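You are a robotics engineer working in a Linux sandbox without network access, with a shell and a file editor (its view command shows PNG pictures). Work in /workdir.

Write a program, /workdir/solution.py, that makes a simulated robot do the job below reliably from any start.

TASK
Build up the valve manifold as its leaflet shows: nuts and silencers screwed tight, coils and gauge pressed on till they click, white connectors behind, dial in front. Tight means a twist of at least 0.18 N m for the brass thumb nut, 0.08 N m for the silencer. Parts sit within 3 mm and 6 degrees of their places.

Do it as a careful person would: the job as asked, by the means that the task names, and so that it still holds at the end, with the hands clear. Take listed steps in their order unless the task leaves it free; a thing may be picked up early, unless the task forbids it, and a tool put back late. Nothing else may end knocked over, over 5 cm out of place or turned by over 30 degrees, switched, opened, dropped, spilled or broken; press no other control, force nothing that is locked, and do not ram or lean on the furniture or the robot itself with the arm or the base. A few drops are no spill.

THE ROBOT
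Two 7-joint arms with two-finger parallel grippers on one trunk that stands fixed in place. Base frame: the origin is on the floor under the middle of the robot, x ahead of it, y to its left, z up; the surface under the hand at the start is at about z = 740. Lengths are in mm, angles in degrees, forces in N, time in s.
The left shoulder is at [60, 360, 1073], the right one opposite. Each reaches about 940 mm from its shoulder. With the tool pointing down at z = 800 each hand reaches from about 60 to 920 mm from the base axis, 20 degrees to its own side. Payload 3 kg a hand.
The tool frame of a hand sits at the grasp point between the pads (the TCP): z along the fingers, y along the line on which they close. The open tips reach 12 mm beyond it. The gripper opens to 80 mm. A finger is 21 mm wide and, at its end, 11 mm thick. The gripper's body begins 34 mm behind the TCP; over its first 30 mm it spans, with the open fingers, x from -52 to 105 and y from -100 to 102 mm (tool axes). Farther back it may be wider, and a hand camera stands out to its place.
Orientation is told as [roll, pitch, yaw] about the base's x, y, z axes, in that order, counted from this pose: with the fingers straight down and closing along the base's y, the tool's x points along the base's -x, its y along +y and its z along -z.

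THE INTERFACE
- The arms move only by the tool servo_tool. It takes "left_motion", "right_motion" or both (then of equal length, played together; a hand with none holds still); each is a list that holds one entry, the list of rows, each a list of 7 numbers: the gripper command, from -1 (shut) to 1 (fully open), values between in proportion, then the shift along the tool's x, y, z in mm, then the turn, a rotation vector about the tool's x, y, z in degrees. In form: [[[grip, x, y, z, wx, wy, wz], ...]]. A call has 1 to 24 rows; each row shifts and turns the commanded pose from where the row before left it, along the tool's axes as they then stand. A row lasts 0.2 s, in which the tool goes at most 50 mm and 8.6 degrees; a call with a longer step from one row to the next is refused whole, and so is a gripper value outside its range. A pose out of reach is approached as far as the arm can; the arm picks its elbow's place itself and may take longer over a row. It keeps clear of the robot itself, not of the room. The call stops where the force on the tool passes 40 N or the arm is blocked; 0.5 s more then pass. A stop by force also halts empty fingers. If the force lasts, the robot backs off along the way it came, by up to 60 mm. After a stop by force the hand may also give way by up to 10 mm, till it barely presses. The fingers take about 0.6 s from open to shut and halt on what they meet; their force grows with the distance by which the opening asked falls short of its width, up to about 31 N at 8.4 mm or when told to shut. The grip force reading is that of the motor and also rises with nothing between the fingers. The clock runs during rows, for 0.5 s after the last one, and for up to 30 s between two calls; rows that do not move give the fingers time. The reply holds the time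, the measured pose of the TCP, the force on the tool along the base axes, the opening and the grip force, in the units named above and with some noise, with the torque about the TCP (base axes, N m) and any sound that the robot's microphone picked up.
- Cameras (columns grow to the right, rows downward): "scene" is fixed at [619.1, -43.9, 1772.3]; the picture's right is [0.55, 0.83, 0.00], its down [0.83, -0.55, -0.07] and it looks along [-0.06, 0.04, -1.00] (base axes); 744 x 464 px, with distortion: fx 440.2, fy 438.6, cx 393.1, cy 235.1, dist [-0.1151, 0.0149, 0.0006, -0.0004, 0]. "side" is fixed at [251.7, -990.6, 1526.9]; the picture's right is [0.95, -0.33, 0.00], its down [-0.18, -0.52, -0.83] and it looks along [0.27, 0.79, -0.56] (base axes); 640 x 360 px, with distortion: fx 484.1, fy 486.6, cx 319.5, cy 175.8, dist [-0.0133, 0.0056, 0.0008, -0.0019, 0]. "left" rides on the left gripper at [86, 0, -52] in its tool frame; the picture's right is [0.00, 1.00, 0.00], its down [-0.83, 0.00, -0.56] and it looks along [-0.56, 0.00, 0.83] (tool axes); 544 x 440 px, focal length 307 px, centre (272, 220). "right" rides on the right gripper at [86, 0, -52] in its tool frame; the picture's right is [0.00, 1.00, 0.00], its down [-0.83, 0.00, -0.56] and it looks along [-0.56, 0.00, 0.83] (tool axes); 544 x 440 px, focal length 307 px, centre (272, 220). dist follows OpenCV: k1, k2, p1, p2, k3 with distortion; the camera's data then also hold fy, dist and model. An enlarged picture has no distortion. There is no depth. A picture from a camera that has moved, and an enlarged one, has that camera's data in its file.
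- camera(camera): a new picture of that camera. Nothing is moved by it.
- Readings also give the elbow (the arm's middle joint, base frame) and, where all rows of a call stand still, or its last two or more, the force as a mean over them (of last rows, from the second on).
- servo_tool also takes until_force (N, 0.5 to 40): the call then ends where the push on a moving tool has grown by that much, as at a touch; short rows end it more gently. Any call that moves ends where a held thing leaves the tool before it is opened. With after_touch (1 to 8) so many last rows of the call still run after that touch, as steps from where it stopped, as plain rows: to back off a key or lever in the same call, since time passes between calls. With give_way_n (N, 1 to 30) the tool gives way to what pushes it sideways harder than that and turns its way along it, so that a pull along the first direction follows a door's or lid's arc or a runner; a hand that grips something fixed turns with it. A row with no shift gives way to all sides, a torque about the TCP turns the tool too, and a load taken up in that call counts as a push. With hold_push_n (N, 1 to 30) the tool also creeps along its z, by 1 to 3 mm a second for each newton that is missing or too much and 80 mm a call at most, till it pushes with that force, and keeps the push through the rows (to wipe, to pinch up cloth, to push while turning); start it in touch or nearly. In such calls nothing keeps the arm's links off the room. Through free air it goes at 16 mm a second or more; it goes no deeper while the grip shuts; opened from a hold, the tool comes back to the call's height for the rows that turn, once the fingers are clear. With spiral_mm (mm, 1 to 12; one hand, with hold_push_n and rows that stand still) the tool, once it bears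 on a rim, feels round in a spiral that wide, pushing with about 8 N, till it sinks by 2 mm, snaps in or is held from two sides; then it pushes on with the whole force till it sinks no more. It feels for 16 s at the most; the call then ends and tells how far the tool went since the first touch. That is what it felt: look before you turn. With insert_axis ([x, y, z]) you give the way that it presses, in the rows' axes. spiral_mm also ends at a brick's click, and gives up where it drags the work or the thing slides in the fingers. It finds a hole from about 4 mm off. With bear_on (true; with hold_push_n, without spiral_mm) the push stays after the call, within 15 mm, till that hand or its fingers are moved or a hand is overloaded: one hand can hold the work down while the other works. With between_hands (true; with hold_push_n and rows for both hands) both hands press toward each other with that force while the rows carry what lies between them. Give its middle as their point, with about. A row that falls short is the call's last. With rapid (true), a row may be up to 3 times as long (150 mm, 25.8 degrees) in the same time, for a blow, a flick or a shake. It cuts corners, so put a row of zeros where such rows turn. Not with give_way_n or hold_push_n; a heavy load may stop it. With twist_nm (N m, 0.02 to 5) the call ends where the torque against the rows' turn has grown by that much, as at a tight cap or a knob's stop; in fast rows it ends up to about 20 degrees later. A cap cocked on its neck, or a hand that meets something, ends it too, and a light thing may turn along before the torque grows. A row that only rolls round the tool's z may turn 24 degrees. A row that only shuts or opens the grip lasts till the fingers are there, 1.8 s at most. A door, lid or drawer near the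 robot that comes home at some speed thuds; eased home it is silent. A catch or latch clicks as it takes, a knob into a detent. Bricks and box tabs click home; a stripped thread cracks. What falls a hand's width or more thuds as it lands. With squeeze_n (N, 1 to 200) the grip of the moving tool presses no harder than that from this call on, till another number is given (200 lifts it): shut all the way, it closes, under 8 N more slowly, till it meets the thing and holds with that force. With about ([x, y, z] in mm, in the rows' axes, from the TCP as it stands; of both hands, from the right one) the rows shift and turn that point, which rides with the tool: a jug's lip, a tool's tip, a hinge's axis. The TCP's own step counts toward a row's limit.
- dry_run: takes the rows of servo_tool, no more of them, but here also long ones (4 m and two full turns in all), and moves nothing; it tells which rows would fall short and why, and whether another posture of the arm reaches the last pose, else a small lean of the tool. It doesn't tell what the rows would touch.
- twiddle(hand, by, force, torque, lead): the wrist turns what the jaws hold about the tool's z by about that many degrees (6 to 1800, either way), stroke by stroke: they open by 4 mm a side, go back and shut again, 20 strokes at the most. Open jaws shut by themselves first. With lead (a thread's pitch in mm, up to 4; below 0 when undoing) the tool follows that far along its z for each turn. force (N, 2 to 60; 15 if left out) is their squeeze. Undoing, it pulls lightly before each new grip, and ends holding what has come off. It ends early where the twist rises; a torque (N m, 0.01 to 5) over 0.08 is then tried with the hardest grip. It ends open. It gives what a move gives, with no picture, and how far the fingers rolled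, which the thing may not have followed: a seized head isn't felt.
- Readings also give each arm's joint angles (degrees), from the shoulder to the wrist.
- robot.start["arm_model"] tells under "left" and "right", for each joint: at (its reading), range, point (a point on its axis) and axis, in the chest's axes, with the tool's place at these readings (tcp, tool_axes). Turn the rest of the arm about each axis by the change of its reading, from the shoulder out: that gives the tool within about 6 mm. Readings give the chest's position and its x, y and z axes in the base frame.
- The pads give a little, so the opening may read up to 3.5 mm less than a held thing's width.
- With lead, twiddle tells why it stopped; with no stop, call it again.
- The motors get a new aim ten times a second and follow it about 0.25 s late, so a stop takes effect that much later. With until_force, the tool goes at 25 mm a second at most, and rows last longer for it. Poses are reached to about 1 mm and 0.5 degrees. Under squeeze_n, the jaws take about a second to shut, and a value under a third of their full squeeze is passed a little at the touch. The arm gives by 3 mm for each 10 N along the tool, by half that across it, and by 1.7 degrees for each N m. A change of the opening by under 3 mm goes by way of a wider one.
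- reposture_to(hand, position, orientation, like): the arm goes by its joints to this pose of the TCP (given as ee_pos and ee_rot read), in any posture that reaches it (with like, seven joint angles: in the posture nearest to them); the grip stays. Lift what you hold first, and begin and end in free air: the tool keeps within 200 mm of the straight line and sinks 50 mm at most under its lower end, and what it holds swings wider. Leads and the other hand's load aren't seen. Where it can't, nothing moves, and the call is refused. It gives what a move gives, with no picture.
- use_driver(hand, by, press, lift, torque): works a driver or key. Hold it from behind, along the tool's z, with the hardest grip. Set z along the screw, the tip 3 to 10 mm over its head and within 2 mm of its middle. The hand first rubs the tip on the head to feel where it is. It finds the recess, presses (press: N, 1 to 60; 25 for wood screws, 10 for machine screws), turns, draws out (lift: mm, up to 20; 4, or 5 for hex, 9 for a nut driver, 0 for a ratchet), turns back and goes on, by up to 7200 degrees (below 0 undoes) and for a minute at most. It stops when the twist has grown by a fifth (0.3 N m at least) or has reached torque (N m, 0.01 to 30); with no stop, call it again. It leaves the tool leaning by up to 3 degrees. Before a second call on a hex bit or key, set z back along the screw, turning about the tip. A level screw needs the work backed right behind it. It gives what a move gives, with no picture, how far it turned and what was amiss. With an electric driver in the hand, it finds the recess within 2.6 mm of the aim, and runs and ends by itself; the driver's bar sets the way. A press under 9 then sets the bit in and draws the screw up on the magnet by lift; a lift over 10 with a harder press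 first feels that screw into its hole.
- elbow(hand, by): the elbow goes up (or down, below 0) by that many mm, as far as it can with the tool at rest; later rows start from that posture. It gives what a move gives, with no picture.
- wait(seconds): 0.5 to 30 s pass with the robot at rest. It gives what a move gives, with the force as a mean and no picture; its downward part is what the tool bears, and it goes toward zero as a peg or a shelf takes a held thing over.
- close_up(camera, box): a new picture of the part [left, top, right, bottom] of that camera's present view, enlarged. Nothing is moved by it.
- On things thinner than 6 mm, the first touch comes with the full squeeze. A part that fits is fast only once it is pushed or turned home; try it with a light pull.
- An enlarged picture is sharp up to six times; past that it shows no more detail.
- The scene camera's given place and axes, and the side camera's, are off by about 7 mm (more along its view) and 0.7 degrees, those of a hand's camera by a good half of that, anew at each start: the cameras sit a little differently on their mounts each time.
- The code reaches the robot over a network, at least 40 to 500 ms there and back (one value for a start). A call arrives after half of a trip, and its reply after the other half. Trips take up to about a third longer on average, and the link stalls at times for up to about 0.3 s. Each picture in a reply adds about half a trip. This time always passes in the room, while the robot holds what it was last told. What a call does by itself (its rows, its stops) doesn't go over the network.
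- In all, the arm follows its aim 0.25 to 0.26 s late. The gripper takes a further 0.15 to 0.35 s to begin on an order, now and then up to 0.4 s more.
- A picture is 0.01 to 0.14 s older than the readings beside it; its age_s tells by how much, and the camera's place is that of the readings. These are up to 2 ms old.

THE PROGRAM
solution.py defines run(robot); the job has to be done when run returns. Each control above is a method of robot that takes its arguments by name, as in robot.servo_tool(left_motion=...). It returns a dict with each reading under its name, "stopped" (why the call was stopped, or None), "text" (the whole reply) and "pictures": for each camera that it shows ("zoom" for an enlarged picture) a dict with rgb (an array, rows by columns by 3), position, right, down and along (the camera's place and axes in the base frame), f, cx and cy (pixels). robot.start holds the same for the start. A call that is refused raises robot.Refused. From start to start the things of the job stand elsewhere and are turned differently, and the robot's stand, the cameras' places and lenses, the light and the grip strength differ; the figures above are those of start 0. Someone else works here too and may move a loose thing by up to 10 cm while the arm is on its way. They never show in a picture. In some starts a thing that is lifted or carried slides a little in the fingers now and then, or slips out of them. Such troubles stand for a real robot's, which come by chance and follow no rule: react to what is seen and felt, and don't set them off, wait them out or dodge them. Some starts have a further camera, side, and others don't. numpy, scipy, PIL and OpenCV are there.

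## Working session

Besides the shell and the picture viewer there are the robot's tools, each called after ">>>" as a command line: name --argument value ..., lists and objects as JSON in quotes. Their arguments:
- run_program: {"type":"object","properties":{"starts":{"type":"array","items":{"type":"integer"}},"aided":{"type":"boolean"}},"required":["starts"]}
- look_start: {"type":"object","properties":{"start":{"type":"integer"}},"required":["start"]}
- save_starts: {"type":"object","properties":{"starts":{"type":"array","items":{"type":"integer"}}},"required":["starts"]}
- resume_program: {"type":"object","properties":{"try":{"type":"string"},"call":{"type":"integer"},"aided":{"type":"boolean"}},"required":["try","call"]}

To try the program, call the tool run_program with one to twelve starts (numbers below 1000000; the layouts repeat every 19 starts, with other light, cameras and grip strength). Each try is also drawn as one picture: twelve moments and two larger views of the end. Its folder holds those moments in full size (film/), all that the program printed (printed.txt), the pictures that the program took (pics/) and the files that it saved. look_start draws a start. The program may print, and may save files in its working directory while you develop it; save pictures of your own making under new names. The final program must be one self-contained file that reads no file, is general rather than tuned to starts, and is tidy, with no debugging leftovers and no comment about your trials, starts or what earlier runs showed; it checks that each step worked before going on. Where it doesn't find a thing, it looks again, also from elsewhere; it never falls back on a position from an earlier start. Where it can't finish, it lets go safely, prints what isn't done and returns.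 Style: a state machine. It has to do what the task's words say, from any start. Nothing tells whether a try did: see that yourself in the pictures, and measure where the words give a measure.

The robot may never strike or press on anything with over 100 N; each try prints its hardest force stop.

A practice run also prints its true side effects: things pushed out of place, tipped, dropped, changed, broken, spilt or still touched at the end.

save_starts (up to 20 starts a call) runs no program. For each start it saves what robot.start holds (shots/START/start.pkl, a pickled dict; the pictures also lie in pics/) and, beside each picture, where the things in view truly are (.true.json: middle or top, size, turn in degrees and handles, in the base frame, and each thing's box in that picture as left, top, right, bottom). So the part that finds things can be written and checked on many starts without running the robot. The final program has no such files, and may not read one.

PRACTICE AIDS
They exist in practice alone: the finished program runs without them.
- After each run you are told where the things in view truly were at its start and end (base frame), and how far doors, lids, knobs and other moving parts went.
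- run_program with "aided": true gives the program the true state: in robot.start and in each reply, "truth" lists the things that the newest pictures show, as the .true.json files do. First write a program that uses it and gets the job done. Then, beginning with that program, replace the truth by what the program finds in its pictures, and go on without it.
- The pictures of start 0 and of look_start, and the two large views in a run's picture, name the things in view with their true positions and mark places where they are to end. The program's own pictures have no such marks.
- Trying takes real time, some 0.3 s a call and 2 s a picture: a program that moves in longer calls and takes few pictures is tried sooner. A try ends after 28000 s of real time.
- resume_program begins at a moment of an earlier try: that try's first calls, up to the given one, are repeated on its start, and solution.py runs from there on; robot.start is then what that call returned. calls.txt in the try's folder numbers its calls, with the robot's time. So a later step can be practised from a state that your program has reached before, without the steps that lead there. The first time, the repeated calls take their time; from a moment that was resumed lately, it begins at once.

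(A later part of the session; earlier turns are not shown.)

View /tmp/a.png

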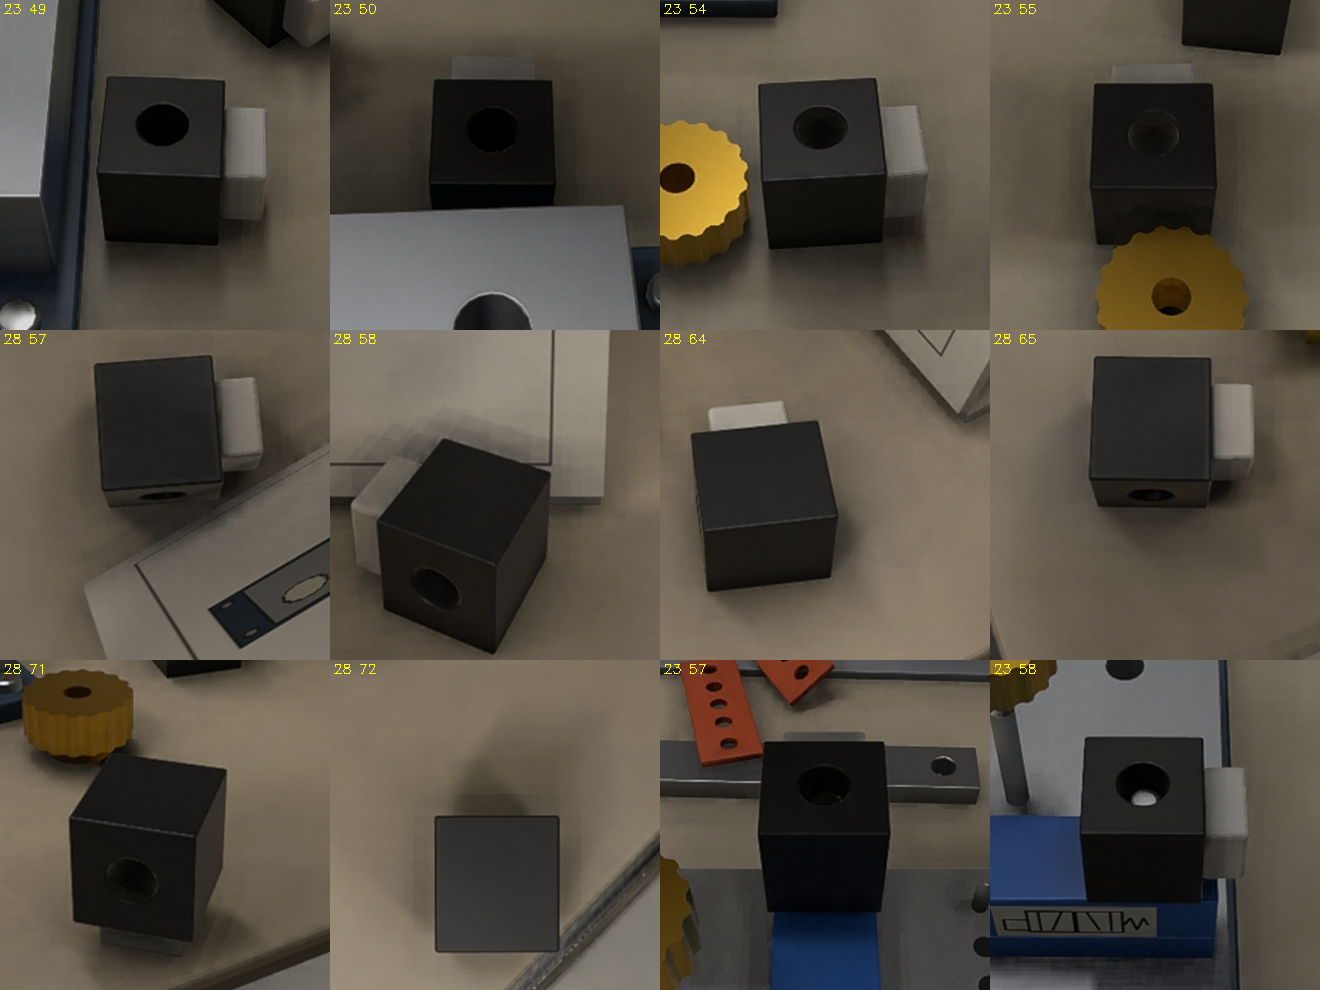

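```bash
cd /workdir; wc -l src/*.py; cat src/10_base.py src/20_shapes.py
```

```text
   109 src/10_base.py
   214 src/20_shapes.py
    83 src/30_view.py
    35 src/32_colour.py
    88 src/35_calib.py
   225 src/40_fit.py
   178 src/45_scene.py
   210 src/50_find.py
   238 src/60_hand.py
   509 src/65_plan.py
   455 src/70_job.py
  2344 total
"""Builds up the valve manifold as its leaflet shows.

Lengths are in mm, angles in degrees, forces in N. A pose is a 4 x 4 matrix in the
base frame unless its name says otherwise.
"""
import collections
import copy
import dataclasses
import functools
import itertools
import math
import re

import cv2
import numpy as np
from scipy.optimize import least_squares
from scipy.spatial.transform import Rotation


class Trouble(Exception):
    """A step did not go as planned."""


class OutOfReach(Trouble):
    """An arm can't take its hand where it should go."""


# ---------------------------------------------------------------- poses

def vec(*values):
    return np.array(values, float)


def unit(v):
    return v / np.maximum(np.linalg.norm(v, axis=-1, keepdims=True), 1e-9)


def shift(x=0.0, y=0.0, z=0.0):
    pose = np.eye(4)
    pose[:3, 3] = x, y, z
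    return pose


def turn(x=0.0, y=0.0, z=0.0):
    """The pose of a rotation vector."""
    pose = np.eye(4)
    pose[:3, :3] = cv2.Rodrigues(np.radians(vec(x, y, z)))[0]
    return pose


def inverse(pose):
    result = np.eye(4)
    result[:3, :3] = pose[:3, :3].T
    result[:3, 3] = -pose[:3, 3] @ pose[:3, :3]
    return result


def apply(pose, points):
    return np.asarray(points, float) @ pose[:3, :3].T + pose[:3, 3]


def rotation_vector(pose):
    return np.degrees(Rotation.from_matrix(pose[:3, :3]).as_rotvec())


def placed(pose, position):
    """The same orientation at another position."""
    result = pose.copy()
    result[:3, 3] = position
    return result


def blend(start, end, share):
    """The pose that share of the way from one pose to another."""
    change = inverse(start) @ end
    return start @ shift(*share * change[:3, 3]) @ turn(*share * rotation_vector(change))


def swing(start, end):
    """The shortest rotation vector that takes one direction into another."""
    axis = np.cross(start, end)
    return unit(axis) * math.degrees(math.atan2(np.linalg.norm(axis), np.dot(start, end)))


def angle_between(a, b):
    return math.degrees(math.acos(np.clip(unit(a) @ unit(b), -1, 1)))


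def heading(direction):
    return math.degrees(math.atan2(direction[1], direction[0]))


def distance(a, b):
    return float(np.linalg.norm(a[:3, 3] - b[:3, 3]))


def twist(a, b):
    return float(np.linalg.norm(rotation_vector(inverse(a) @ b)))


UP = vec(0, 0, 1)
DOWN = turn(y=180)


def tool_down(yaw=0.0, pitch=0.0):
    """A hand pointing down; a positive pitch makes its camera look down more steeply."""
    return turn(z=yaw) @ turn(y=pitch) @ DOWN


# ---------------------------------------------------------------- shapes

# Pale or glossy things show their edges less well, so less is asked of a fit to them.
LEAST_AGREEMENT = {"steel": 0.22, "white": 0.22, "red": 0.25, "yellow": 0.25, "blue": 0.25}


def spread(start, end, spacing):
    """Points on the lines from start to end."""
    count = math.ceil(np.linalg.norm(end - start, axis=-1).max() / spacing) + 1
    return np.linspace(start, end, count).reshape(-1, 3)


class Solid:
    """A convex prism: an outline drawn up from one height to another in its own frame."""

    def __init__(self, outline, low, high, colour, frame=None):
        frame = np.eye(4) if frame is None else frame
        outline = np.array(outline, float)
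        sides = np.roll(outline, -1, axis=0) - outline
        walls = unit(np.stack([sides[:, 1], -sides[:, 0], np.zeros(len(sides))], axis=1))
        self.colour, self.is_round = colour, len(outline) > 8
        self.bottom, self.top = (apply(frame, np.c_[outline, np.full(len(outline), z)]) for z in (low, high))
        self.corners = np.concatenate([self.bottom, self.top])
        self.normals = np.concatenate([walls, [-UP, UP]]) @ frame[:3, :3].T
        self.offsets = (self.corners @ self.normals.T).max(axis=0)
        self.centre = self.corners.mean(axis=0)
        self.radius = np.linalg.norm(self.corners - self.centre, axis=1).max()
        self.is_thin = np.ptp(outline, axis=0).max() < 9

    def edges(self):
        """Start, end, the normals of both faces, and whether the faces blend."""
        count = len(self.bottom)
        for k in range(count):
            following = (k + 1) % count
            yield self.bottom[k], self.bottom[following], self.normals[k], self.normals[-2], False
            yield self.top[k], self.top[following], self.normals[k], self.normals[-1], False
            yield self.bottom[k], self.top[k], self.normals[k], self.normals[k - 1], self.is_round

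    def gap(self, points):
        """Roughly the distance of points from the solid, negative inside it."""
        return (np.inner(self.normals, points).T - self.offsets).T.max(axis=0)

    def hides(self, points, eye, grow):
        """Whether the solid, grown by that much, stands between the points and the eye."""
        ahead = points @ self.normals.T - self.offsets - grow
        rate = (eye - points) @ self.normals.T
        crossing = -ahead / np.where(abs(rate) < 1e-9, 1e-9, rate)
        enter = np.where(rate < 0, crossing, 0).max(axis=1)
        leave = np.where(rate >= 0, crossing, 1).min(axis=1)
        return np.maximum(enter, 0) < np.minimum(leave, 1)

    def rims(self, spacing):
        """Points along the lower and the upper outline."""
        return [np.concatenate([spread(a, b, spacing) for a, b in zip(ring, np.roll(ring, -1, axis=0))])
                for ring in (self.bottom, self.top)]

    def skin(self, spacing):
        """Points that cover the solid's surface."""
        rims = self.rims(spacing)
        points = np.concatenate([spread(*rims, spacing)] + [spread(rim, rim * 0 + rim.mean(0), spacing) for rim in rims])
        cells = np.round(points / (0.75 * spacing)).astype(int)
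        return np.concatenate([points[np.unique(cells, axis=0, return_index=True)[1]], self.corners])

    def patches(self, spacing):
        """Points on the faces, and for each its normal times the area that it stands for."""
        stride = max(1, len(self.bottom) // 8)
        low, high = self.bottom[::stride], self.top[::stride]
        quads = [(low[k - 1], low[k], high[k], high[k - 1]) for k in range(len(low))]
        for ring in (low[::-1], high):
            middle = ring.mean(axis=0)
            quads += [ring] if len(ring) == 4 else [(middle, ring[k - 1], ring[k], middle) for k in range(len(ring))]
        points, areas = [], []
        for a, b, c, d in quads:
            counts = [max(1, round(np.linalg.norm(side) / spacing)) for side in (b - a, c - b)]
            for u, v in itertools.product(*((np.arange(count) + 0.5) / count for count in counts)):
                along, across = (1 - v) * (b - a) + v * (c - d), (1 - u) * (d - a) + u * (c - b)
                points.append(a + u * (b - a) + v * across)
                areas.append(np.cross(along, across) / np.prod(counts))
        return np.array(points), np.array(areas)


def box(xs, ys, zs, colour=None):
    return Solid([(xs[0], ys[0]), (xs[1], ys[0]), (xs[1], ys[1]), (xs[0], ys[1])], *zs, colour)


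def rod(radius, zs, colour=None, frame=None, sides=24):
    angles = (np.arange(sides) + 0.5) * 2 * math.pi / sides
    return Solid(radius * np.c_[np.cos(angles), np.sin(angles)], *zs, colour, frame)


class Shape:
    """Solids with round marks on their faces, and points along their edges and on their faces.

    rests are the shape's own directions that can point up when it lies on the table;
    prints are solids within which its faces have another colour, or no certain one.
    """

    def __init__(self, solids, rings=(), rests=((0, 0, 1),), prints=(), spacing=2.0, bevel=0.35, roughness=0.35):
        self.solids, self.rests, self.roughness = solids, unit(np.array(rests, float)), roughness
        self.colour = solids[0].colour
        self.least_agreement = LEAST_AGREEMENT.get(self.colour, 0.3)
        self.corners = np.concatenate([solid.corners for solid in solids])
        self.centre = (self.corners.min(axis=0) + self.corners.max(axis=0)) / 2
        self.radius = np.linalg.norm(self.corners - self.centre, axis=1).max()
        self.main_axis = (abs(solids[0].normals[-1]) if solids[0].is_round else np.ptp(self.corners, axis=0)).argmax()
        self.is_flat, self.has_stem = np.ptp(self.corners[:, 2]) < 10, self.corners[:, 2].min() < 0
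        self.skin = np.concatenate([solid.skin(1.5 * spacing) for solid in solids])
        self.hull = np.concatenate([solid.skin(1.8 if solid.is_thin else 2.5 * spacing) for solid in solids]
                                   + [rim for solid in solids for rim in solid.rims(4 if solid.is_round else 1.2)])
        marks = []
        for solid in solids:
            for start, end, first, second, blends in solid.edges():
                count = max(1, round(np.linalg.norm(end - start) / spacing))
                outward = unit(first + second)
                for share in (np.arange(count) + 0.5) / count:
                    point = start + share * (end - start) - (0 if blends else bevel) * outward
                    marks.append((point, unit(end - start), first, second, outward, blends, False, solid.colour))
        for frame, radius in rings:
            for angle in np.arange(0, 360, 30 if radius < 10 else 10):
                rim = frame @ turn(z=angle) @ shift(radius)
                marks.append((rim[:3, 3], rim[:3, 1], rim[:3, 2], rim[:3, 2], -rim[:3, 0], False, True, self.colour))
        (self.points, self.tangents, self.first, self.second,
         self.outward, self.blends, self.is_ring, self.colours) = map(np.array, zip(*marks))
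        self.patches, patch = [], max(4.5, math.sqrt(np.linalg.norm(solids[0].patches(100)[1], axis=1).sum() / 110))
        for solid in solids:
            points, areas = solid.patches(patch)
            bare = np.ones(len(points), bool)
            for other in solids:
                bare &= (other.gap(points + 0.3 * unit(areas)) > 0) | (other is solid)
            for painted in [*prints, *(rod(radius, (-0.1, 0.1), None, frame) for frame, radius in rings), solid]:
                inside = bare & (painted.gap(points) < 0.01)
                bare &= ~inside
                if painted.colour and inside.any():
                    self.patches.append((painted.colour, points[inside], areas[inside]))

    def gap(self, points):
        return np.min([solid.gap(points) for solid in self.solids], axis=0)

    def resting(self, orientation, place):
        """The pose in which the shape touches the table with its centre over that place."""
        corners = apply(placed(orientation, 0), self.corners - self.centre)
        return placed(orientation, (place[0], place[1], TABLE_Z - corners[:, 2].min())) @ shift(*-self.centre)


def bores(radius, places, low, high):
    """Both mouths of upright holes through a part."""
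    return [(frame, radius) for x, y in places for frame in (shift(x, y, high), shift(x, y, low) @ DOWN)]


def valve_shape(colour):
    return Shape([box((-28, 28), (-10, 10), (0, 24), colour), rod(4, (24, 42), "steel", shift(ARMATURE_X), 12),
                  box((-28.35, -23), (-10.35, 10.35), (8.2, 23.7), "black")],
                 rests=[(0, 0, 1), (0, 1, 0), (0, -1, 0), (1, 0, 0), (-1, 0, 0), (0.45, 0, -1)],
                 prints=[box((-18, 18), (-11, 11), (8, 23)), rod(8, (23, 43), frame=shift(ARMATURE_X))])


TABLE_Z = 740.0
MANIFOLD_HEIGHT = 32.0
ARMATURE_X = 14.0
STUD_X, STUD_Y = -16.0, 86.0
STATIONS = (54.0, 18.0, -18.0, -54.0)
PORTS = np.array([(x, y, 0) for y in STATIONS for x in (-10, 0, 10)], float)
PINS = np.array([(x, y, 0) for y in STATIONS for x in (-21, 21)], float)
SOCKETS = np.array([(8, 127, 0), (12, -124, 0), (12, -170, 0)], float)

RACK_HOLES = np.array([(0, 60, 0), (0, 0, 0), (0, -52, 0)], float)

MANIFOLD = Shape(
    [box((-32, 32), (-192, 147), (-26, 0), "steel"), box((-36, 36), (-210, 165), (-32, -26), "black")]
    + [rod(3, (0, 45), "steel", shift(STUD_X, y), 8) for y in (-STUD_Y, STUD_Y)]
    + [rod(2, (0, 9), "steel", shift(*pin), 6) for pin in PINS]
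    + [rod(6, (32, 46), "steel", shift(0, y, -15) @ turn(y=-90), 8) for y in STATIONS + (127,)], spacing=3)
RACK = Shape(
    [box((-20, 20), (-70, 80), (-17, 0), "steel"), box((-34, 34), (-70, 280), (-20, -17), "steel")]
    + [box((-24, 24), (y - 5, y + 5), (-17, -8), "steel") for y in (115, 165, 215, 265)], spacing=4)
LEAFLET = Shape([box((0, 60), (-275, 240), (0, 340), "white")], spacing=30)
LEAFLET_LEAN = 18.0
# The room that is left to the leaflets of the workplaces to the right and the left: foot and span, from the manifold.
NEIGHBOURS = [(125, (-1000, -428)), (240, (385, 900))]

SHAPES = {
    "gasket": Shape([box((-28, 28), (-10, 10), (0, 2), "orange")],
                    bores(2.75, [(x, 0) for x in (-21, -10, 0, 10, 21)], 0, 2), bevel=0.15),
    "blue valve": valve_shape("blue"),
    "yellow valve": valve_shape("yellow"),
    "red valve": valve_shape("red"),
    "block": Shape([box((-28, 28), (-10, 10), (0, 24), "green")], [(shift(x) @ DOWN, 2.75) for x in (-21, 21)],
                   rests=[(0, 0, 1), (0, 1, 0), (1, 0, 0), (0, 0, -1)]),
    "bar": Shape([box((-9, 9), (-97, 97), (0, 8), "steel")], bores(3.75, [(0, -STUD_Y), (0, STUD_Y)], 0, 8),
                 rests=[(0, 0, 1), (1, 0, 0)], spacing=3.5),
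    "nut": Shape([rod(13, (5.3, 15), "brass"), rod(8, (0, 5.3), "brass", sides=12)], bores(3.4, [(0, 0)], 0, 15),
                 rests=[(0, 0, 1), (0, 0, -1), (1, 0, 0)], bevel=0.2, roughness=0.45),
    "coil": Shape([box((-11, 11), (-11, 11), (0, 24), "black"), box((11, 18.7), (-8, 8), (4, 20), "white")],
                  bores(4.5, [(0, 0)], 0, 24), rests=[(0, 0, 1), (0, 1, 0), (1, 0, 0), (-1, 0, 0)],
                  spacing=1.5, bevel=0.45),
    "silencer": Shape([rod(10.9, (6, 34), "white"), rod(8.4, (0, 6), "brass", sides=12),
                       rod(4.7, (-8, 0), "brass", sides=12)], rests=[(1, 0, 0), (0, 0, -1), (0, 0, 1)], roughness=0.7),
    "gauge": Shape([rod(20, (-10, 10), "black", shift(z=30.3) @ turn(y=90), 32),
                    box((-7, 7), (-7, 7), (0, 11), "brass"), rod(4, (-12, 0), "steel", sides=12)],
                   [(shift(-10, 0, 30.3) @ turn(y=-90), 18.1)],
                   rests=[(0, 0, 1), (1, 0, 0), (-1, 0, 0), (0, 1, 0.38), (0, -1, 0.38)],
                   prints=[rod(17, (-1, 1), "white", shift(-10, 0, 30.3) @ turn(y=90))]),
}
HALF_TURNS = [np.eye(4), turn(z=180)]
ALL_TURNS = [turn(z=angle) for angle in range(0, 360, 15)]


def twins(kind):
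    """The turns about its own z that leave a part as it was."""
    if kind in ("nut", "silencer"):
        return ALL_TURNS
    return HALF_TURNS if kind in ("gasket", "block", "bar") else HALF_TURNS[:1]
```

```bash
cd /workdir; cat src/60_hand.py src/65_plan.py
```

```text
# ---------------------------------------------------------------- hands

SAFE_Z = 845.0
TIP, PAD_HALF, WIDE_OPEN = 12.0, 10.5, 80.0
# A finger is thin from its tip to the knuckle, and thick behind that.
THIN, THICK, KNUCKLE = 11.8, 22.4, -4.0
BODY_BOXES = np.array([[(-30, 30), (-102, 102), (-110, -33)], [(-52, -28), (-16, 16), (-82, -44)],
                       [(70, 108), (-16, 16), (-85, -47)], [(30, 75), (-8, 8), (-112, -66)],
                       [(-72, 72), (-72, 72), (-150, -112)], [(-50, 50), (-50, 50), (-300, -105)]], float)
BODY_BALLS, BALL_RADIUS = np.array([(0, -55, -72.0), (0, 55, -79.5)]), 50.0
BODY_POINTS = np.concatenate([box(*sides).skin(25) for sides in BODY_BOXES])
NO_LOAD = np.zeros((0, 3))
# The share of a hand's miss that is taken for drift of its aim; the rest is the joints' coarseness.
DRIFT_GAIN = 0.3


def finger_points(opening):
    half = opening / 2
    return np.array([(x, sign * y, z) for x in (-PAD_HALF, PAD_HALF) for sign in (-1, 1)
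                     for y, z in ((half, TIP), (half + THIN, TIP), (half + THICK, KNUCKLE))])


class Hand:
    """One arm with its gripper and camera."""

    def __init__(self, robot, side):
        self.robot, self.side = robot, side
        self.outward = 1 if side == "left" else -1
        self.shoulder = np.array(robot.start["chest position"]) + robot.start["arm_model"][side]["point"][0]
        self.balls = BODY_BALLS * (1, self.outward, 1)
        self.park = placed(tool_down(), (450, 400 * self.outward, 1000))
        self.lens, self.sounds, self.load = Lens(), "", NO_LOAD
        self.shunned = []   # poses that have failed, each with how far around it others are likely to fail too
        self.read(robot.start)
        self.aim, self.grip, self.first_joints = self.pose.copy(), WIDE_OPEN, self.joints

    def read(self, reply):
        self.pose = shift(*reply[self.side + "_ee_pos"])
        angles = Rotation.from_euler("xyz", reply[self.side + "_ee_rot"], degrees=True)
        self.pose[:3, :3] = angles.as_matrix() @ DOWN[:3, :3]
        self.opening = reply[self.side + "_gripper_width"]
        self.joints = [float(angle) for angle in reply[self.side + "_joint angles"]]
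        self.torque = reply[self.side + "_wrist_torque"][2]
        self.stopped = reply.get("stopped")
        self.sounds += "".join(re.findall(r"^heard:.*", reply["text"], re.MULTILINE))

    def lean_and_roll(self, pose):
        """An orientation as a lean from straight down and a yaw, and the middle of the wrist's range of yaws."""
        lean = swing(-UP, pose[:3, 2])
        yaw = heading(-(turn(*-lean) @ pose)[:3, 0])
        middle = heading(pose[:3, 3] - self.shoulder) - 45 * self.outward
        return lean, (yaw - middle + 180) % 360 - 180 + middle, middle

    def across(self, pose):
        """How far the hand or its wrist lies over on the other arm's side."""
        return (-self.outward * apply(pose, [(0, 0, 0), (0, 0, -150)])[:, 1]).max()

    def reaches(self, pose):
        _, yaw, middle = self.lean_and_roll(pose)
        wrist = apply(inverse(pose @ shift(z=-210)), self.shoulder)
        stretch = math.hypot(math.hypot(wrist[0], wrist[1]) - 88, wrist[2])
        return stretch < 708 and abs(yaw - middle) < 152 and self.across(pose) < 300

    def outline(self, pose):
        """Points on the hand, its open fingers and what it carries."""
        return apply(pose, np.concatenate([BODY_POINTS, finger_points(WIDE_OPEN), self.load]))

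    def raised(self, pose):
        """The pose, lifted if need be till the hand and its load clear all the parts."""
        return shift(z=max(SAFE_Z - self.outline(pose)[:, 2].min(), 0)) @ pose

    def facing(self, point, away, orientation):
        """The pose in which the camera has the point in its middle, that far away."""
        camera = placed(orientation, 0) @ self.lens.mount
        return placed(orientation, point - away * camera[:3, 2] - camera[:3, 3])

    def path(self, poses, step, angle=7.5, ease=False):
        """Poses in short steps from the present aim through the given ones; with ease, the last grow shorter."""
        for start, end in zip([self.aim, *poses], poses):
            (lean0, yaw0, _), (lean1, yaw1, _) = self.lean_and_roll(start), self.lean_and_roll(end)
            turning = np.linalg.norm(lean1 - lean0) + abs(yaw1 - yaw0)
            count = math.ceil(max(distance(start, end) / step, turning / angle, 0.5))
            shares = np.arange(1, count + 1.0)
            if ease and end is poses[-1]:
                shares = np.r_[shares[:-1], count - vec(0.45, 0.15, 0.03, 0)]
            for share in shares / count:
                yield placed(turn(*(lean0 + share * (lean1 - lean0))) @ tool_down(yaw0 + share * (yaw1 - yaw0)),
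                             start[:3, 3] + share * (end - start)[:3, 3])

    def row(self, *change):
        return [float(value) for value in (2 * self.grip / WIDE_OPEN - 1, *(change or [0] * 6))]

    def rows(self, path):
        poses = [self.aim, *path]
        changes = [inverse(start) @ end for start, end in zip(poses, poses[1:])]
        return [self.row(*change[:3, 3], *rotation_vector(change)) for change in changes]

    def play(self, rows, **options):
        """Runs rows of any number; tells whether they were stopped."""
        for first in range(0, len(rows), 24):
            batch = rows[first:first + 24]
            reply = self.robot.servo_tool(**{self.side + "_motion": [batch]}, **options)
            self.read(reply)
            for row in batch:
                self.aim = self.aim @ shift(*row[1:4]) @ turn(*row[4:])
            if self.stopped or "out of reach" in reply["text"]:
                self.aim = self.pose.copy()
                break
        if len(self.load) and "left the tool" in (self.stopped or ""):
            raise Trouble("the part slipped out of the fingers")
        return bool(self.stopped)

    def can_follow(self, poses):
        rows = self.rows(self.path(poses, 250, 70))
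        return "short" not in self.robot.dry_run(**{self.side + "_motion": [rows]})["text"]

    def move(self, *poses, step=40.0):
        """Goes through these poses in free air and comes to rest at the last."""
        goal = poses[-1]
        if not self.play(self.rows(self.path(poses, step, ease=True)) + [self.row()] * 2) and distance(self.pose, goal) < 40:
            self.aim = blend(self.aim, self.pose, DRIFT_GAIN)
            self.settle(goal, 1.8)
        if self.stopped or distance(self.pose, goal) > 5 or twist(self.pose, goal) > 3:
            raise OutOfReach(f"the {self.side} hand did not get to {goal[:3, 3].round()}")

    def is_wound_up(self):
        """Whether the arm's free joints have crept toward their ends."""
        return max(abs(self.joints[0]), abs(self.joints[2])) > 100

    def reposture(self):
        """Takes the parked arm back to the posture that it began with."""
        self.read(self.robot.reposture_to(hand=self.side, position=self.park[:3, 3].tolist(),
                                          orientation=[0, 0, 0], like=self.first_joints))
        self.aim = self.pose.copy()

    def settle(self, goal, tolerance=1.1):
        """Takes out what is left between the hand and a pose close by."""
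        for _ in range(3):
            if self.stopped or max(distance(self.pose, goal), 2 * twist(self.pose, goal)) < tolerance:
                break
            self.aim = blend(self.aim, self.pose, 0.5)
            self.feel(goal, 8, 4)

    def feel(self, goal, force, step):
        """Creeps toward a pose; tells whether the hand met something on the way."""
        start, line = self.aim, (goal - self.aim)[:3, 3]
        if not self.play(self.rows(self.path([goal], step)) + [self.row()], until_force=force):
            self.aim = blend(self.aim, self.pose, DRIFT_GAIN)
        elif "row's line" in self.stopped:
            self.aim = blend(start, goal, np.clip((self.pose - start)[:3, 3] @ line / (line @ line + 1e-6), 0, 1))
        return bool(self.stopped)

    def rub(self, offsets, push):
        """Goes through level offsets from the present aim while pushing straight down."""
        path = [shift(*offset[:2]) @ self.aim for offset in offsets]
        downward = [float(value) for value in -self.aim[2, :3]]
        if not self.play(self.rows(path), hold_push_n=push, insert_axis=downward):
            self.aim[2, 3] = self.pose[2, 3]

    def roll(self, angle, **options):
        """Turns about the tool's z, clockwise from behind; tells whether that was stopped."""
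        count = math.ceil(abs(angle) / 20 + 1e-6)
        return self.play([self.row(0, 0, 0, 0, 0, angle / count)] * count, **options)

    def mean_torque(self):
        readings = []
        for _ in range(4):
            self.play([self.row()] * 2)
            readings.append(self.torque)
        return np.mean(readings)

    def set_grip(self, opening, **options):
        self.grip = min(opening, WIDE_OPEN)
        self.play([self.row()] * 3, **options)

    def holds(self, width, slack=0.0):
        """With slack the part was taken askew: it may be held wider, or have flipped flat between the pads."""
        return max(0 if slack else width - 3.5, 0.8) < self.opening < width + 1.5 + slack

    def look(self, point=None, span=None):
        """A picture; with a point, enlarged so that it shows span mm around it."""
        if point is None:
            picture = self.robot.camera(camera=self.side)["pictures"][self.side]
        else:
            local = apply(inverse(self.pose @ self.lens.mount), point)
            size = PICTURE_SIZE * np.clip(span * FOCAL / local[2] / PICTURE_SIZE[1], 1 / 6, 0.98)
            corner = np.clip((PICTURE_SIZE - size) / 2 + FOCAL * local[:2] / local[2], 0, PICTURE_SIZE - size)
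            edges = [int(value) for value in (*corner, *(corner + size))]
            picture = self.robot.close_up(camera=self.side, box=edges)["pictures"]["zoom"]
        axes = np.stack([picture[name] for name in ("right", "down", "along")], axis=1)
        tool = np.eye(4)
        tool[:3, :3] = Rotation.from_matrix(axes @ CAMERA_IN_TOOL[:3, :3].T).as_matrix()
        tool[:3, 3] = picture["position"] - apply(tool, CAMERA_IN_TOOL[:3, 3])
        return View(self.lens, tool, self.opening, picture)


# ---------------------------------------------------------------- routes and viewpoints

def leaflet_room(scene, hand, pose, points):
    return min(scene.leaflet_gap(points), scene.leaflet_gap(apply(pose, hand.balls)) - BALL_RADIUS)


def is_clear(scene, hand, pose, margin):
    """Whether the hand reaches a pose, above the parts and off the leaflet."""
    points = hand.outline(pose)
    return hand.reaches(pose) and points[:, 2].min() > SAFE_Z - 8 and leaflet_room(scene, hand, pose, points) > margin


def route(scene, hand, goal):
    """Waypoints from one raised pose to another."""
    ends = [leaflet_room(scene, hand, pose, hand.outline(pose)) for pose in (hand.aim, goal)]
    margin = min(20, min(ends) - 1)
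    for back, rise in ((0, 0), (0, 30), (45, 0), (45, 40), (100, 50), (170, 80)):
        detour = shift(-back, 0, rise)
        way = [detour @ hand.aim, detour @ goal, goal] if back or rise else [goal]
        if all(is_clear(scene, hand, pose, margin) for pose in list(hand.path(way, 30, 12))[1:-1]):
            return way
    raise OutOfReach(f"no way for the {hand.side} hand to {goal[:3, 3].round()}")


def viewpoint(scene, hand, points, others, taken, away):
    """A pose from which the hand's camera sees most of the points, and otherwise than from the poses taken."""
    centre, options = points.mean(axis=0), []
    sights = [(pose @ hand.lens.mount)[:3, 3] - centre for pose in taken]
    near_yaw = hand.lean_and_roll(taken[0] if taken else hand.aim)[1]
    for yaw, pitch in itertools.product(range(-150, 151, 30), (-22, 0, 22)):
        pose = hand.raised(hand.facing(centre, away, tool_down(yaw, pitch)))
        if is_clear(scene, hand, pose, 20):
            view = View(hand.lens, pose, WIDE_OPEN)
            apart = min((angle_between(view.camera[:3, 3] - centre, sight) for sight in sights), default=90)
            turning = abs(hand.lean_and_roll(pose)[1] - near_yaw)
            options.append((2.5 * ramp(apart, 38, 10) - 3 * in_sight(view, points, others).mean()
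                            + 3 * ramp(hand.across(pose), 170, 240) + turning / 250 + abs(pitch) / 100 + RANDOM.uniform(0, 0.15), pose))
    if not options:
        raise OutOfReach(f"the {hand.side} hand can't look at {centre.round()}")
    return min(options, key=lambda option: option[0])[1]


# ---------------------------------------------------------------- choosing grasps

BACK = 45.0
RELEASE = 3.6
MOST_LEAN = 56.0
MOST_TILT, EASY_LEAN = 20.0, 22.0
SHUNNED_COST, MOVE_COST = 5.0, 3.0
PAD_POINTS = plane_grid(np.linspace(-9.6, 9.6, 13), np.arange(-2.75, TIP, 0.5)).reshape(-1, 3)[:, [0, 2, 1]]


def body_gap(hand, local):
    """How far points, given in the tool's axes, stay from the hand's body as it comes along its z."""
    x, y, z = local[local[:, 2] < -12].T.copy()
    boxes = [np.max([left - x, x - right, near - y, y - far, z - front], axis=0)
             for (left, right), (near, far), (_, front) in BODY_BOXES]
    balls = [np.sqrt((x - a) ** 2 + (y - b) ** 2 + np.maximum(z - c, 0) ** 2) - BALL_RADIUS for a, b, c in hand.balls]
    return np.min(boxes + balls, initial=10.0)


def finger_gap(local, width, opening):
    """The same for the room that the fingers need to shut on that width; their tips may just touch."""
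    x, y, z = abs(local[:, 0]), abs(local[:, 1]), local[:, 2]
    inside = np.maximum(x - PAD_HALF, width / 2 - y)
    tips = np.maximum(y - opening / 2 - THIN, 2 * (z - TIP + 1.3))
    links = np.maximum(y - opening / 2 - THICK, z - KNUCKLE)
    return np.maximum(inside, np.minimum(tips, links)).min(initial=20.0)


def lean_of(pose):
    return angle_between(pose[:3, 2], -UP)


def table_room(hand, pose):
    heights = [(BODY_POINTS @ pose[2, :3]).min(), (hand.balls @ pose[2, :3]).min() - BALL_RADIUS]
    return min(heights) + pose[2, 3] - TABLE_Z


def hand_cost(scene, hand, pose, cloud, width, opening, margin=0.3):
    """How awkward a pose is for a hand; infinite where it doesn't reach or would touch something."""
    back, fingers, room = pose @ shift(z=-BACK), apply(pose, finger_points(opening)), table_room(hand, pose)
    if lean_of(pose) > MOST_LEAN or room < 2 - scene.leeway or fingers[:, 2].min() < TABLE_Z - 0.6 or not hand.reaches(pose):
        return math.inf
    local = apply(inverse(pose), cloud)
    tight = finger_gap(local, width, opening)
    if tight < margin - scene.leeway:
        return math.inf
    room, body = min(room, body_gap(hand, local)), apply(pose, BODY_POINTS)
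    if room < 1 - scene.leeway or not hand.reaches(back):
        return math.inf
    aloof = min(leaflet_room(scene, hand, pose, body) - 3, scene.leaflet_gap(fingers) + 2.5,
                leaflet_room(scene, hand, back, apply(back, BODY_POINTS)) - 3)
    if aloof < 2 - scene.leeway:
< truncated lines 291-469 >
...t.kind)
        self.grasps = rough_grasps(part.kind) if is_rough else grasps(part.kind)
        self.axes = np.array([grasp.pose[:3, 2] for grasp in self.grasps])
        self.clouds = [scene.cloud(seat.pose[:3, 3], part) for seat in seats]
        bounds = [seat.cost + self.lean_costs(seat.pose, MOST_TILT * seat.is_on_table) for seat in seats]
        # For each hand, grasp and seat the least that it can cost there; the true cost once that is known.
        self.end_costs = {hand: np.reshape(bounds, (len(seats), len(self.grasps))).T.copy() for hand in hands}

    def lean_costs(self, pose, tilt=0):
        downward = np.max([-self.axes @ (pose @ twin)[2, :3] for twin in self.turns], axis=0)
        leans = np.degrees(np.arccos(downward.clip(-1, 1)))
        leans -= np.clip(leans - EASY_LEAN, 0, tilt)
        return np.where(leans < MOST_LEAN, (leans / 25) ** 2, math.inf)

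    def ending(self, hand, k, j):
        """The cost of a grasp at a seat, and the part's best pose there."""
        grasp, seat, options = self.grasps[k], self.seats[j], []
        for twin in self.turns:
            target = tilted(self.part.shape, seat.pose @ twin, grasp) if seat.is_on_table else seat.pose @ twin
            pose = shift(z=seat.drop) @ target @ grasp.pose
            cost = hand_cost(self.scene, hand, pose, self.clouds[j], grasp.width, grasp.width + RELEASE)
            options.append((seat.cost + cost, target))
        self.end_costs[hand][k, j], target = min(options, key=lambda option: option[0])
        return self.end_costs[hand][k, j], target

    def best(self, limit, slack=0.05):
        """The best plan under a limit of cost, or one within the slack of it; or None."""
        scene, part, best = self.scene, self.part, None
        way_out, near, own = way_out_of(scene, part), scene.cloud(part.centre, part), apply(part.pose, part.shape.skin)

        def pick_cost(hand, start, grasp):
            pose = start @ grasp.pose
            cost = hand_cost(scene, hand, pose, near, grasp.width, grasp.opening)
            return grasp.cost + cost if cost < math.inf and body_gap(hand, apply(inverse(pose), own)) > 1 else math.inf

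        bounds = self.lean_costs(part.pose) + [grasp.cost for grasp in self.grasps]
        bounds = np.array([bounds + self.end_costs[hand].min(axis=1, initial=math.inf) for hand in self.hands])
        for h, k in zip(*np.unravel_index(np.argsort(bounds, axis=None), bounds.shape)):
            if bounds[h, k] > limit or way_out is None:
                break
            hand, grasp = self.hands[h], self.grasps[k]
            ends = self.end_costs[hand][k]
            cost, start = min(((pick_cost(hand, part.pose @ twin, grasp), part.pose @ twin) for twin in self.turns),
                              key=lambda option: option[0])
            lifted = shift(*(way_out + 15 * UP)) @ start @ grasp.pose
            if cost + ends.min() > limit or hand_cost(scene, hand, lifted, near, grasp.width, grasp.width) == math.inf:
                continue
            for j in np.argsort(ends):
                if cost + ends[j] > limit:
                    break
                end_cost, target = self.ending(hand, k, j)
                if cost + end_cost < limit:
                    best = Plan(hand, part, grasp, start, target, self.seats[j], way_out, cost + end_cost)
                    limit = best.cost - slack
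        return best

    def onward_cost(self, pose, limit=11):
        """How awkward it would be to go on, once the part has come to rest from that pose."""
        part, start, shape = self.part, self.part.pose, self.part.shape
        level = turn(*swing(pose[:3, 2], UP)) @ pose if shape.is_flat else righted(shape, pose)
        part.pose = pose if self.scene.floors(shape, pose) else shape.resting(level, apply(pose, shape.centre))
        plan, part.pose = self.best(limit, 0.7), start
        return plan.cost if plan else math.inf


def best_plan(scene, hands, part, seats, limit=30.0, is_rough=False):
    return Planner(scene, hands, part, seats, is_rough).best(limit)


def cheapest_plan(scene, hands, parts, seat, limit):
    best = None
    for part in parts:
        best = best_plan(scene, hands, part, [seat], best.cost if best else limit) or best
    return best


def elbow_room(scene, part):
    """A function that tells how far points are from the other things, seen from above."""
    corner = scene.manifold @ shift(BENCH_FRONT - 10, -345, -MANIFOLD_HEIGHT)
    free = np.pad(np.ones((640, 380), np.uint8), 1)
    outlines = [apply(pose, solid.corners) for thing, pose in scene.things(part) for solid in thing.solids]
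    for outline in outlines + [apply(scene.leaflet, LEAFLET.corners)]:
        corners = apply(inverse(corner), outline)[:, :2]
        cv2.fillConvexPoly(free, cv2.convexHull(corners.round().astype(np.int32)), 0)
    room = cv2.distanceTransform(free, cv2.DIST_L2, 3)
    return lambda points: sample(room, apply(inverse(corner), points)[..., :2])


def spare_seats(scene, part):
    """Seats for a part in each of its rests and headings, each at a roomy place of the table.

    A flat part may also be let go as it leans now, and the gauge may wait upright in the last socket.
    """
    shape, room, seats = part.shape, elbow_room(scene, part), []
    places = apply(scene.manifold, plane_grid(np.arange(-70, 150, 8), np.arange(-290, 250, 8)).reshape(-1, 3))
    remote = np.linalg.norm(places - (part.centre + scene.manifold[:3, 3]) / 2, axis=1)
    rests = [rest for rest in shape.rests if rest[2] < 1 or not shape.has_stem]
    rests += [part.pose[2, :3]] * bool(shape.is_flat and abs(part.pose[2, 2]) < 0.995)
    for (rank, rest), yaw in itertools.product(enumerate(rests), range(0, 360, 45)):
        orientation = turn(z=yaw) @ turn(*swing(rest + 1e-6, UP))
        outline = apply(orientation, shape.skin[::5] - shape.centre)
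        clearance = room(places[:, None] + outline).min(axis=1)
        best = (np.minimum(clearance, 45) - 0.03 * remote).argmax()
        if clearance[best] > 6:
            cost = 3 * (rank > 0) + 2 * ramp(clearance[best], 40, 6)
            pose = shape.resting(orientation, places[best])
            seats.append(Seat(part.kind, pose, entry=10, drop=7, caught=30, cost=cost, is_on_table=True))
    if part.kind == "gauge" and not scene.floors(shape, part.pose) & {scene.manifold[2, 3]}:
        seats += [Seat(part.kind, scene.seats[-1].pose @ turn(z=yaw), entry=16, drop=1, caught=6) for yaw in (0, 90, -90)]
    return seats


def stopovers(scene, hands, part, spares, seats, limit=11):
    """The spare seats from which the part could go on to one of the others, with the cost of that; cheapest first."""
    planner = Planner(scene, hands, part, seats)
    costs = {spare: planner.onward_cost(spare.pose, limit) for spare in spares}
    return {spare: dataclasses.replace(spare, cost=MOVE_COST + costs[spare])
            for spare in sorted(spares, key=costs.get) if costs[spare] < math.inf}


def righting_plan(scene, hands, part, seat):
    """The first of as few moves as will bring a toppled part to its seat, or None."""
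    spares, goals, latest = spare_seats(scene, part), [seat], []
    for limit in (11, 23, 35) if best_plan(scene, hands, part, spares + goals) else ():
        found = stopovers(scene, hands, part, spares, [seat] + latest[:10], limit)
        spares, latest = [spare for spare in spares if spare not in found], list(found.values())
        goals += latest
        plan = best_plan(scene, hands, part, goals, limit + 8)
        if plan:
            return plan
    return None


def plan_aside(scene, hands, part, seats, limit):
    """The best plan with a square grasp, or for a flat part else that with a rough one."""
    plan = best_plan(scene, hands, part, seats, limit)
    return plan if plan or not part.shape.is_flat else best_plan(scene, hands, part, seats, limit, True)


def hindrances(scene, hands, part):
    """Yields the loose neighbours but for which the part could be set aside."""
    skin, seats = apply(part.pose, part.shape.skin), spare_seats(scene, part)
    gaps = {other: other.shape.gap(apply(inverse(other.pose), skin)).min() for other in scene.loose() if other is not part}
    for other in sorted(gaps, key=gaps.get):
        if gaps[other] < (130 if apply(other.pose, other.shape.corners)[:, 2].max() > TABLE_Z + 35 else 35):
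            without = copy.copy(scene)
            without.parts = [kept for kept in scene.parts if kept is not other]
            if plan_aside(without, hands, part, seats, 15):
                yield other


@dataclasses.dataclass
class Slide:
    """Which hand sets its shut fingertips where on a part, and which way it draws the part."""

    hand: Hand
    part: Part
    pick: np.ndarray
    way: np.ndarray


def fingertip_travel(part):
    """How far the fingertips go for each mm that the part follows them; rubber clings to the table."""
    return 1.4 if part.kind == "gasket" else 1.0


def fingertip_poses(scene, hands, part):
    """Some hands and poses, least awkward first, that put shut fingertips on a part's body."""
    body = part.shape.solids[0]
    points, areas = body.patches(max(6, body.radius / 7))
    points = apply(part.pose, points[unit(areas) @ part.pose[2, :3] > 0.85])
    if not len(points):
        return []
    own = apply(part.pose, part.shape.hull)
    cloud = np.concatenate([scene.cloud(part.centre, part), own[own[:, 2] > points[:, 2].max() + 3]])
    offsets = np.linalg.norm(points - points.mean(axis=0), axis=1) / body.radius
    tips, found = np.array(list(itertools.product((-PAD_HALF, 0, PAD_HALF), (-THIN, 0, THIN), [TIP]))), []
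    for lean in (0, 12, 25):
        for side, yaw in itertools.product(range(0, 360 if lean else 1, 45), range(0, 360, 30)):
            orientation = turn(*apply(turn(z=side), (lean, 0, 0))) @ tool_down(yaw)
            corners = apply(orientation, tips)
            lowest = corners[corners[:, 2] < corners[:, 2].min() + 0.1].mean(axis=0)
            for k, hand in itertools.product(np.flatnonzero(offsets < 0.8)[::2], hands):
                pose = placed(orientation, points[k] - lowest)
                cost = hand_cost(scene, hand, pose, cloud, 0, 0) + 3 * offsets[k]
                found += [(cost, hand, pose)] * bool(cost < 15)
        if len(found) > 60:
            break
    return [(hand, pose) for _, hand, pose in sorted(found, key=lambda option: option[0])[:60]]


def free_ways(scene, part):
    """Level ways, roomiest end first, along which the part can slide to where it lies flat on the table."""
    skin, room, found = apply(part.pose, part.shape.skin[::2]), elbow_room(scene, part), []
    skin = skin[scene.gaps(skin + UP, part) > 0] + UP
    for angle in range(0, 360, 15):
        direction = apply(turn(z=angle), (1, 0, 0))
        for length in range(5, 150, 5):
            way = length * direction
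            x, y, _ = apply(inverse(scene.manifold), part.centre + way)
            if x < BENCH_FRONT + 32 or abs(y) > 310 or scene.gaps(skin + way, part).min() < 0:
                break
            clearance = room((skin + way)[None]).min()
            if length >= 15 and clearance > 1:
                found.append((min(clearance, 25) - length / 6, way))
    return [way for _, way in sorted(found, key=lambda option: -option[0])]


def best_slide(scene, hands, part, seats=(), ways=None):
    """How to slide a part to a roomier place, from which it could go on to one of the seats; or None.

    A part that bears on the rack can drag it along, so that is a last resort, and done only a short way.
    """
    is_on_rack = scene.bears_on_rack(part)
    if scene.floors(part.shape, part.pose) or is_on_rack and (not scene.leeway or distance(scene.rack, scene.rack_home) > 10):
        return None
    poses, planner, options = fingertip_poses(scene, hands, part), Planner(scene, hands, part, seats), []
    for way in free_ways(scene, part) if ways is None else ways:
        if len(options) >= (14 if seats else 1) or not poses:
            break
        if any(np.linalg.norm(way - other) < 16 for _, other, _ in options):
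            continue
        step = unit(way) * min(np.linalg.norm(way), 22 if is_on_rack else 45)
        stroke = step * fingertip_travel(part)
        cloud = scene.cloud(part.centre + stroke / 2, part)
        for hand, pose in poses:
            if all(hand_cost(scene, hand, shift(*share * stroke) @ pose, cloud, 0, 0) < 15 for share in (1, 0.67, 0.33)):
                cost = planner.onward_cost(shift(*way) @ part.pose) if seats else 0
                options.append((cost + np.linalg.norm(way) / 20 + len(options) / 4, way, Slide(hand, part, pose, step)))
                break
    cost, _, slide = min(options, key=lambda option: option[0], default=(math.inf, None, None))
    return slide if cost < math.inf else None


def next_plan(scene, hands, seat):
    """The next move toward filling a seat: a part straight to it, or else something set aside first."""
    parts, intruders = scene.loose(seat.kind), lying_over(scene, SHAPES[seat.kind], seat.pose)
    covers = {part: [other for other in intruders if other is not part]
              + lying_over(scene, part.shape, part.pose, part) for part in parts}
    ready = [part for part in parts if not covers[part]]

    def asides(part):
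        yield plan_aside(scene, hands, part, spare_seats(scene, part), 30)
        yield best_slide(scene, hands, part)

    def moves(part):
        if part.pose[2, 2] < 0.7 and not part.shape.is_flat:
            yield righting_plan(scene, hands, part, seat)
        else:
            stages = stopovers(scene, hands, part, spare_seats(scene, part), [seat])
            stage = plan_aside(scene, hands, part, list(stages.values()), 23)
            yield best_plan(scene, hands, part, [seat], min(stage.cost, 15) if stage else 15) or stage

    def plans():
        yield cheapest_plan(scene, hands, ready, seat, 11)
        for cover in itertools.chain(*covers.values()):
            yield from asides(cover)
        if SHAPES[seat.kind].is_flat:
            yield from (best_slide(scene, hands, part, [seat]) for part in ready)
        for part in ready:
            yield from moves(part)
        if not SHAPES[seat.kind].is_flat:
            yield from (best_slide(scene, hands, part, [seat] + spare_seats(scene, part)) for part in ready)
        for part in ready:
            for other in hindrances(scene, hands, part):
                yield from asides(other)
        yield cheapest_plan(scene, hands, parts, seat, 30)
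        for part in parts:
            skin = apply(part.pose, part.shape.skin)
            gaps = {other: other.shape.gap(apply(inverse(other.pose), skin)).min() for other in scene.loose()}
            for other in sorted(gaps, key=gaps.get):
                if other is not part and gaps[other] < 35:
                    yield from asides(other)
        for part in parts:
            yield from asides(part)

    return next(filter(None, plans()), None)
```

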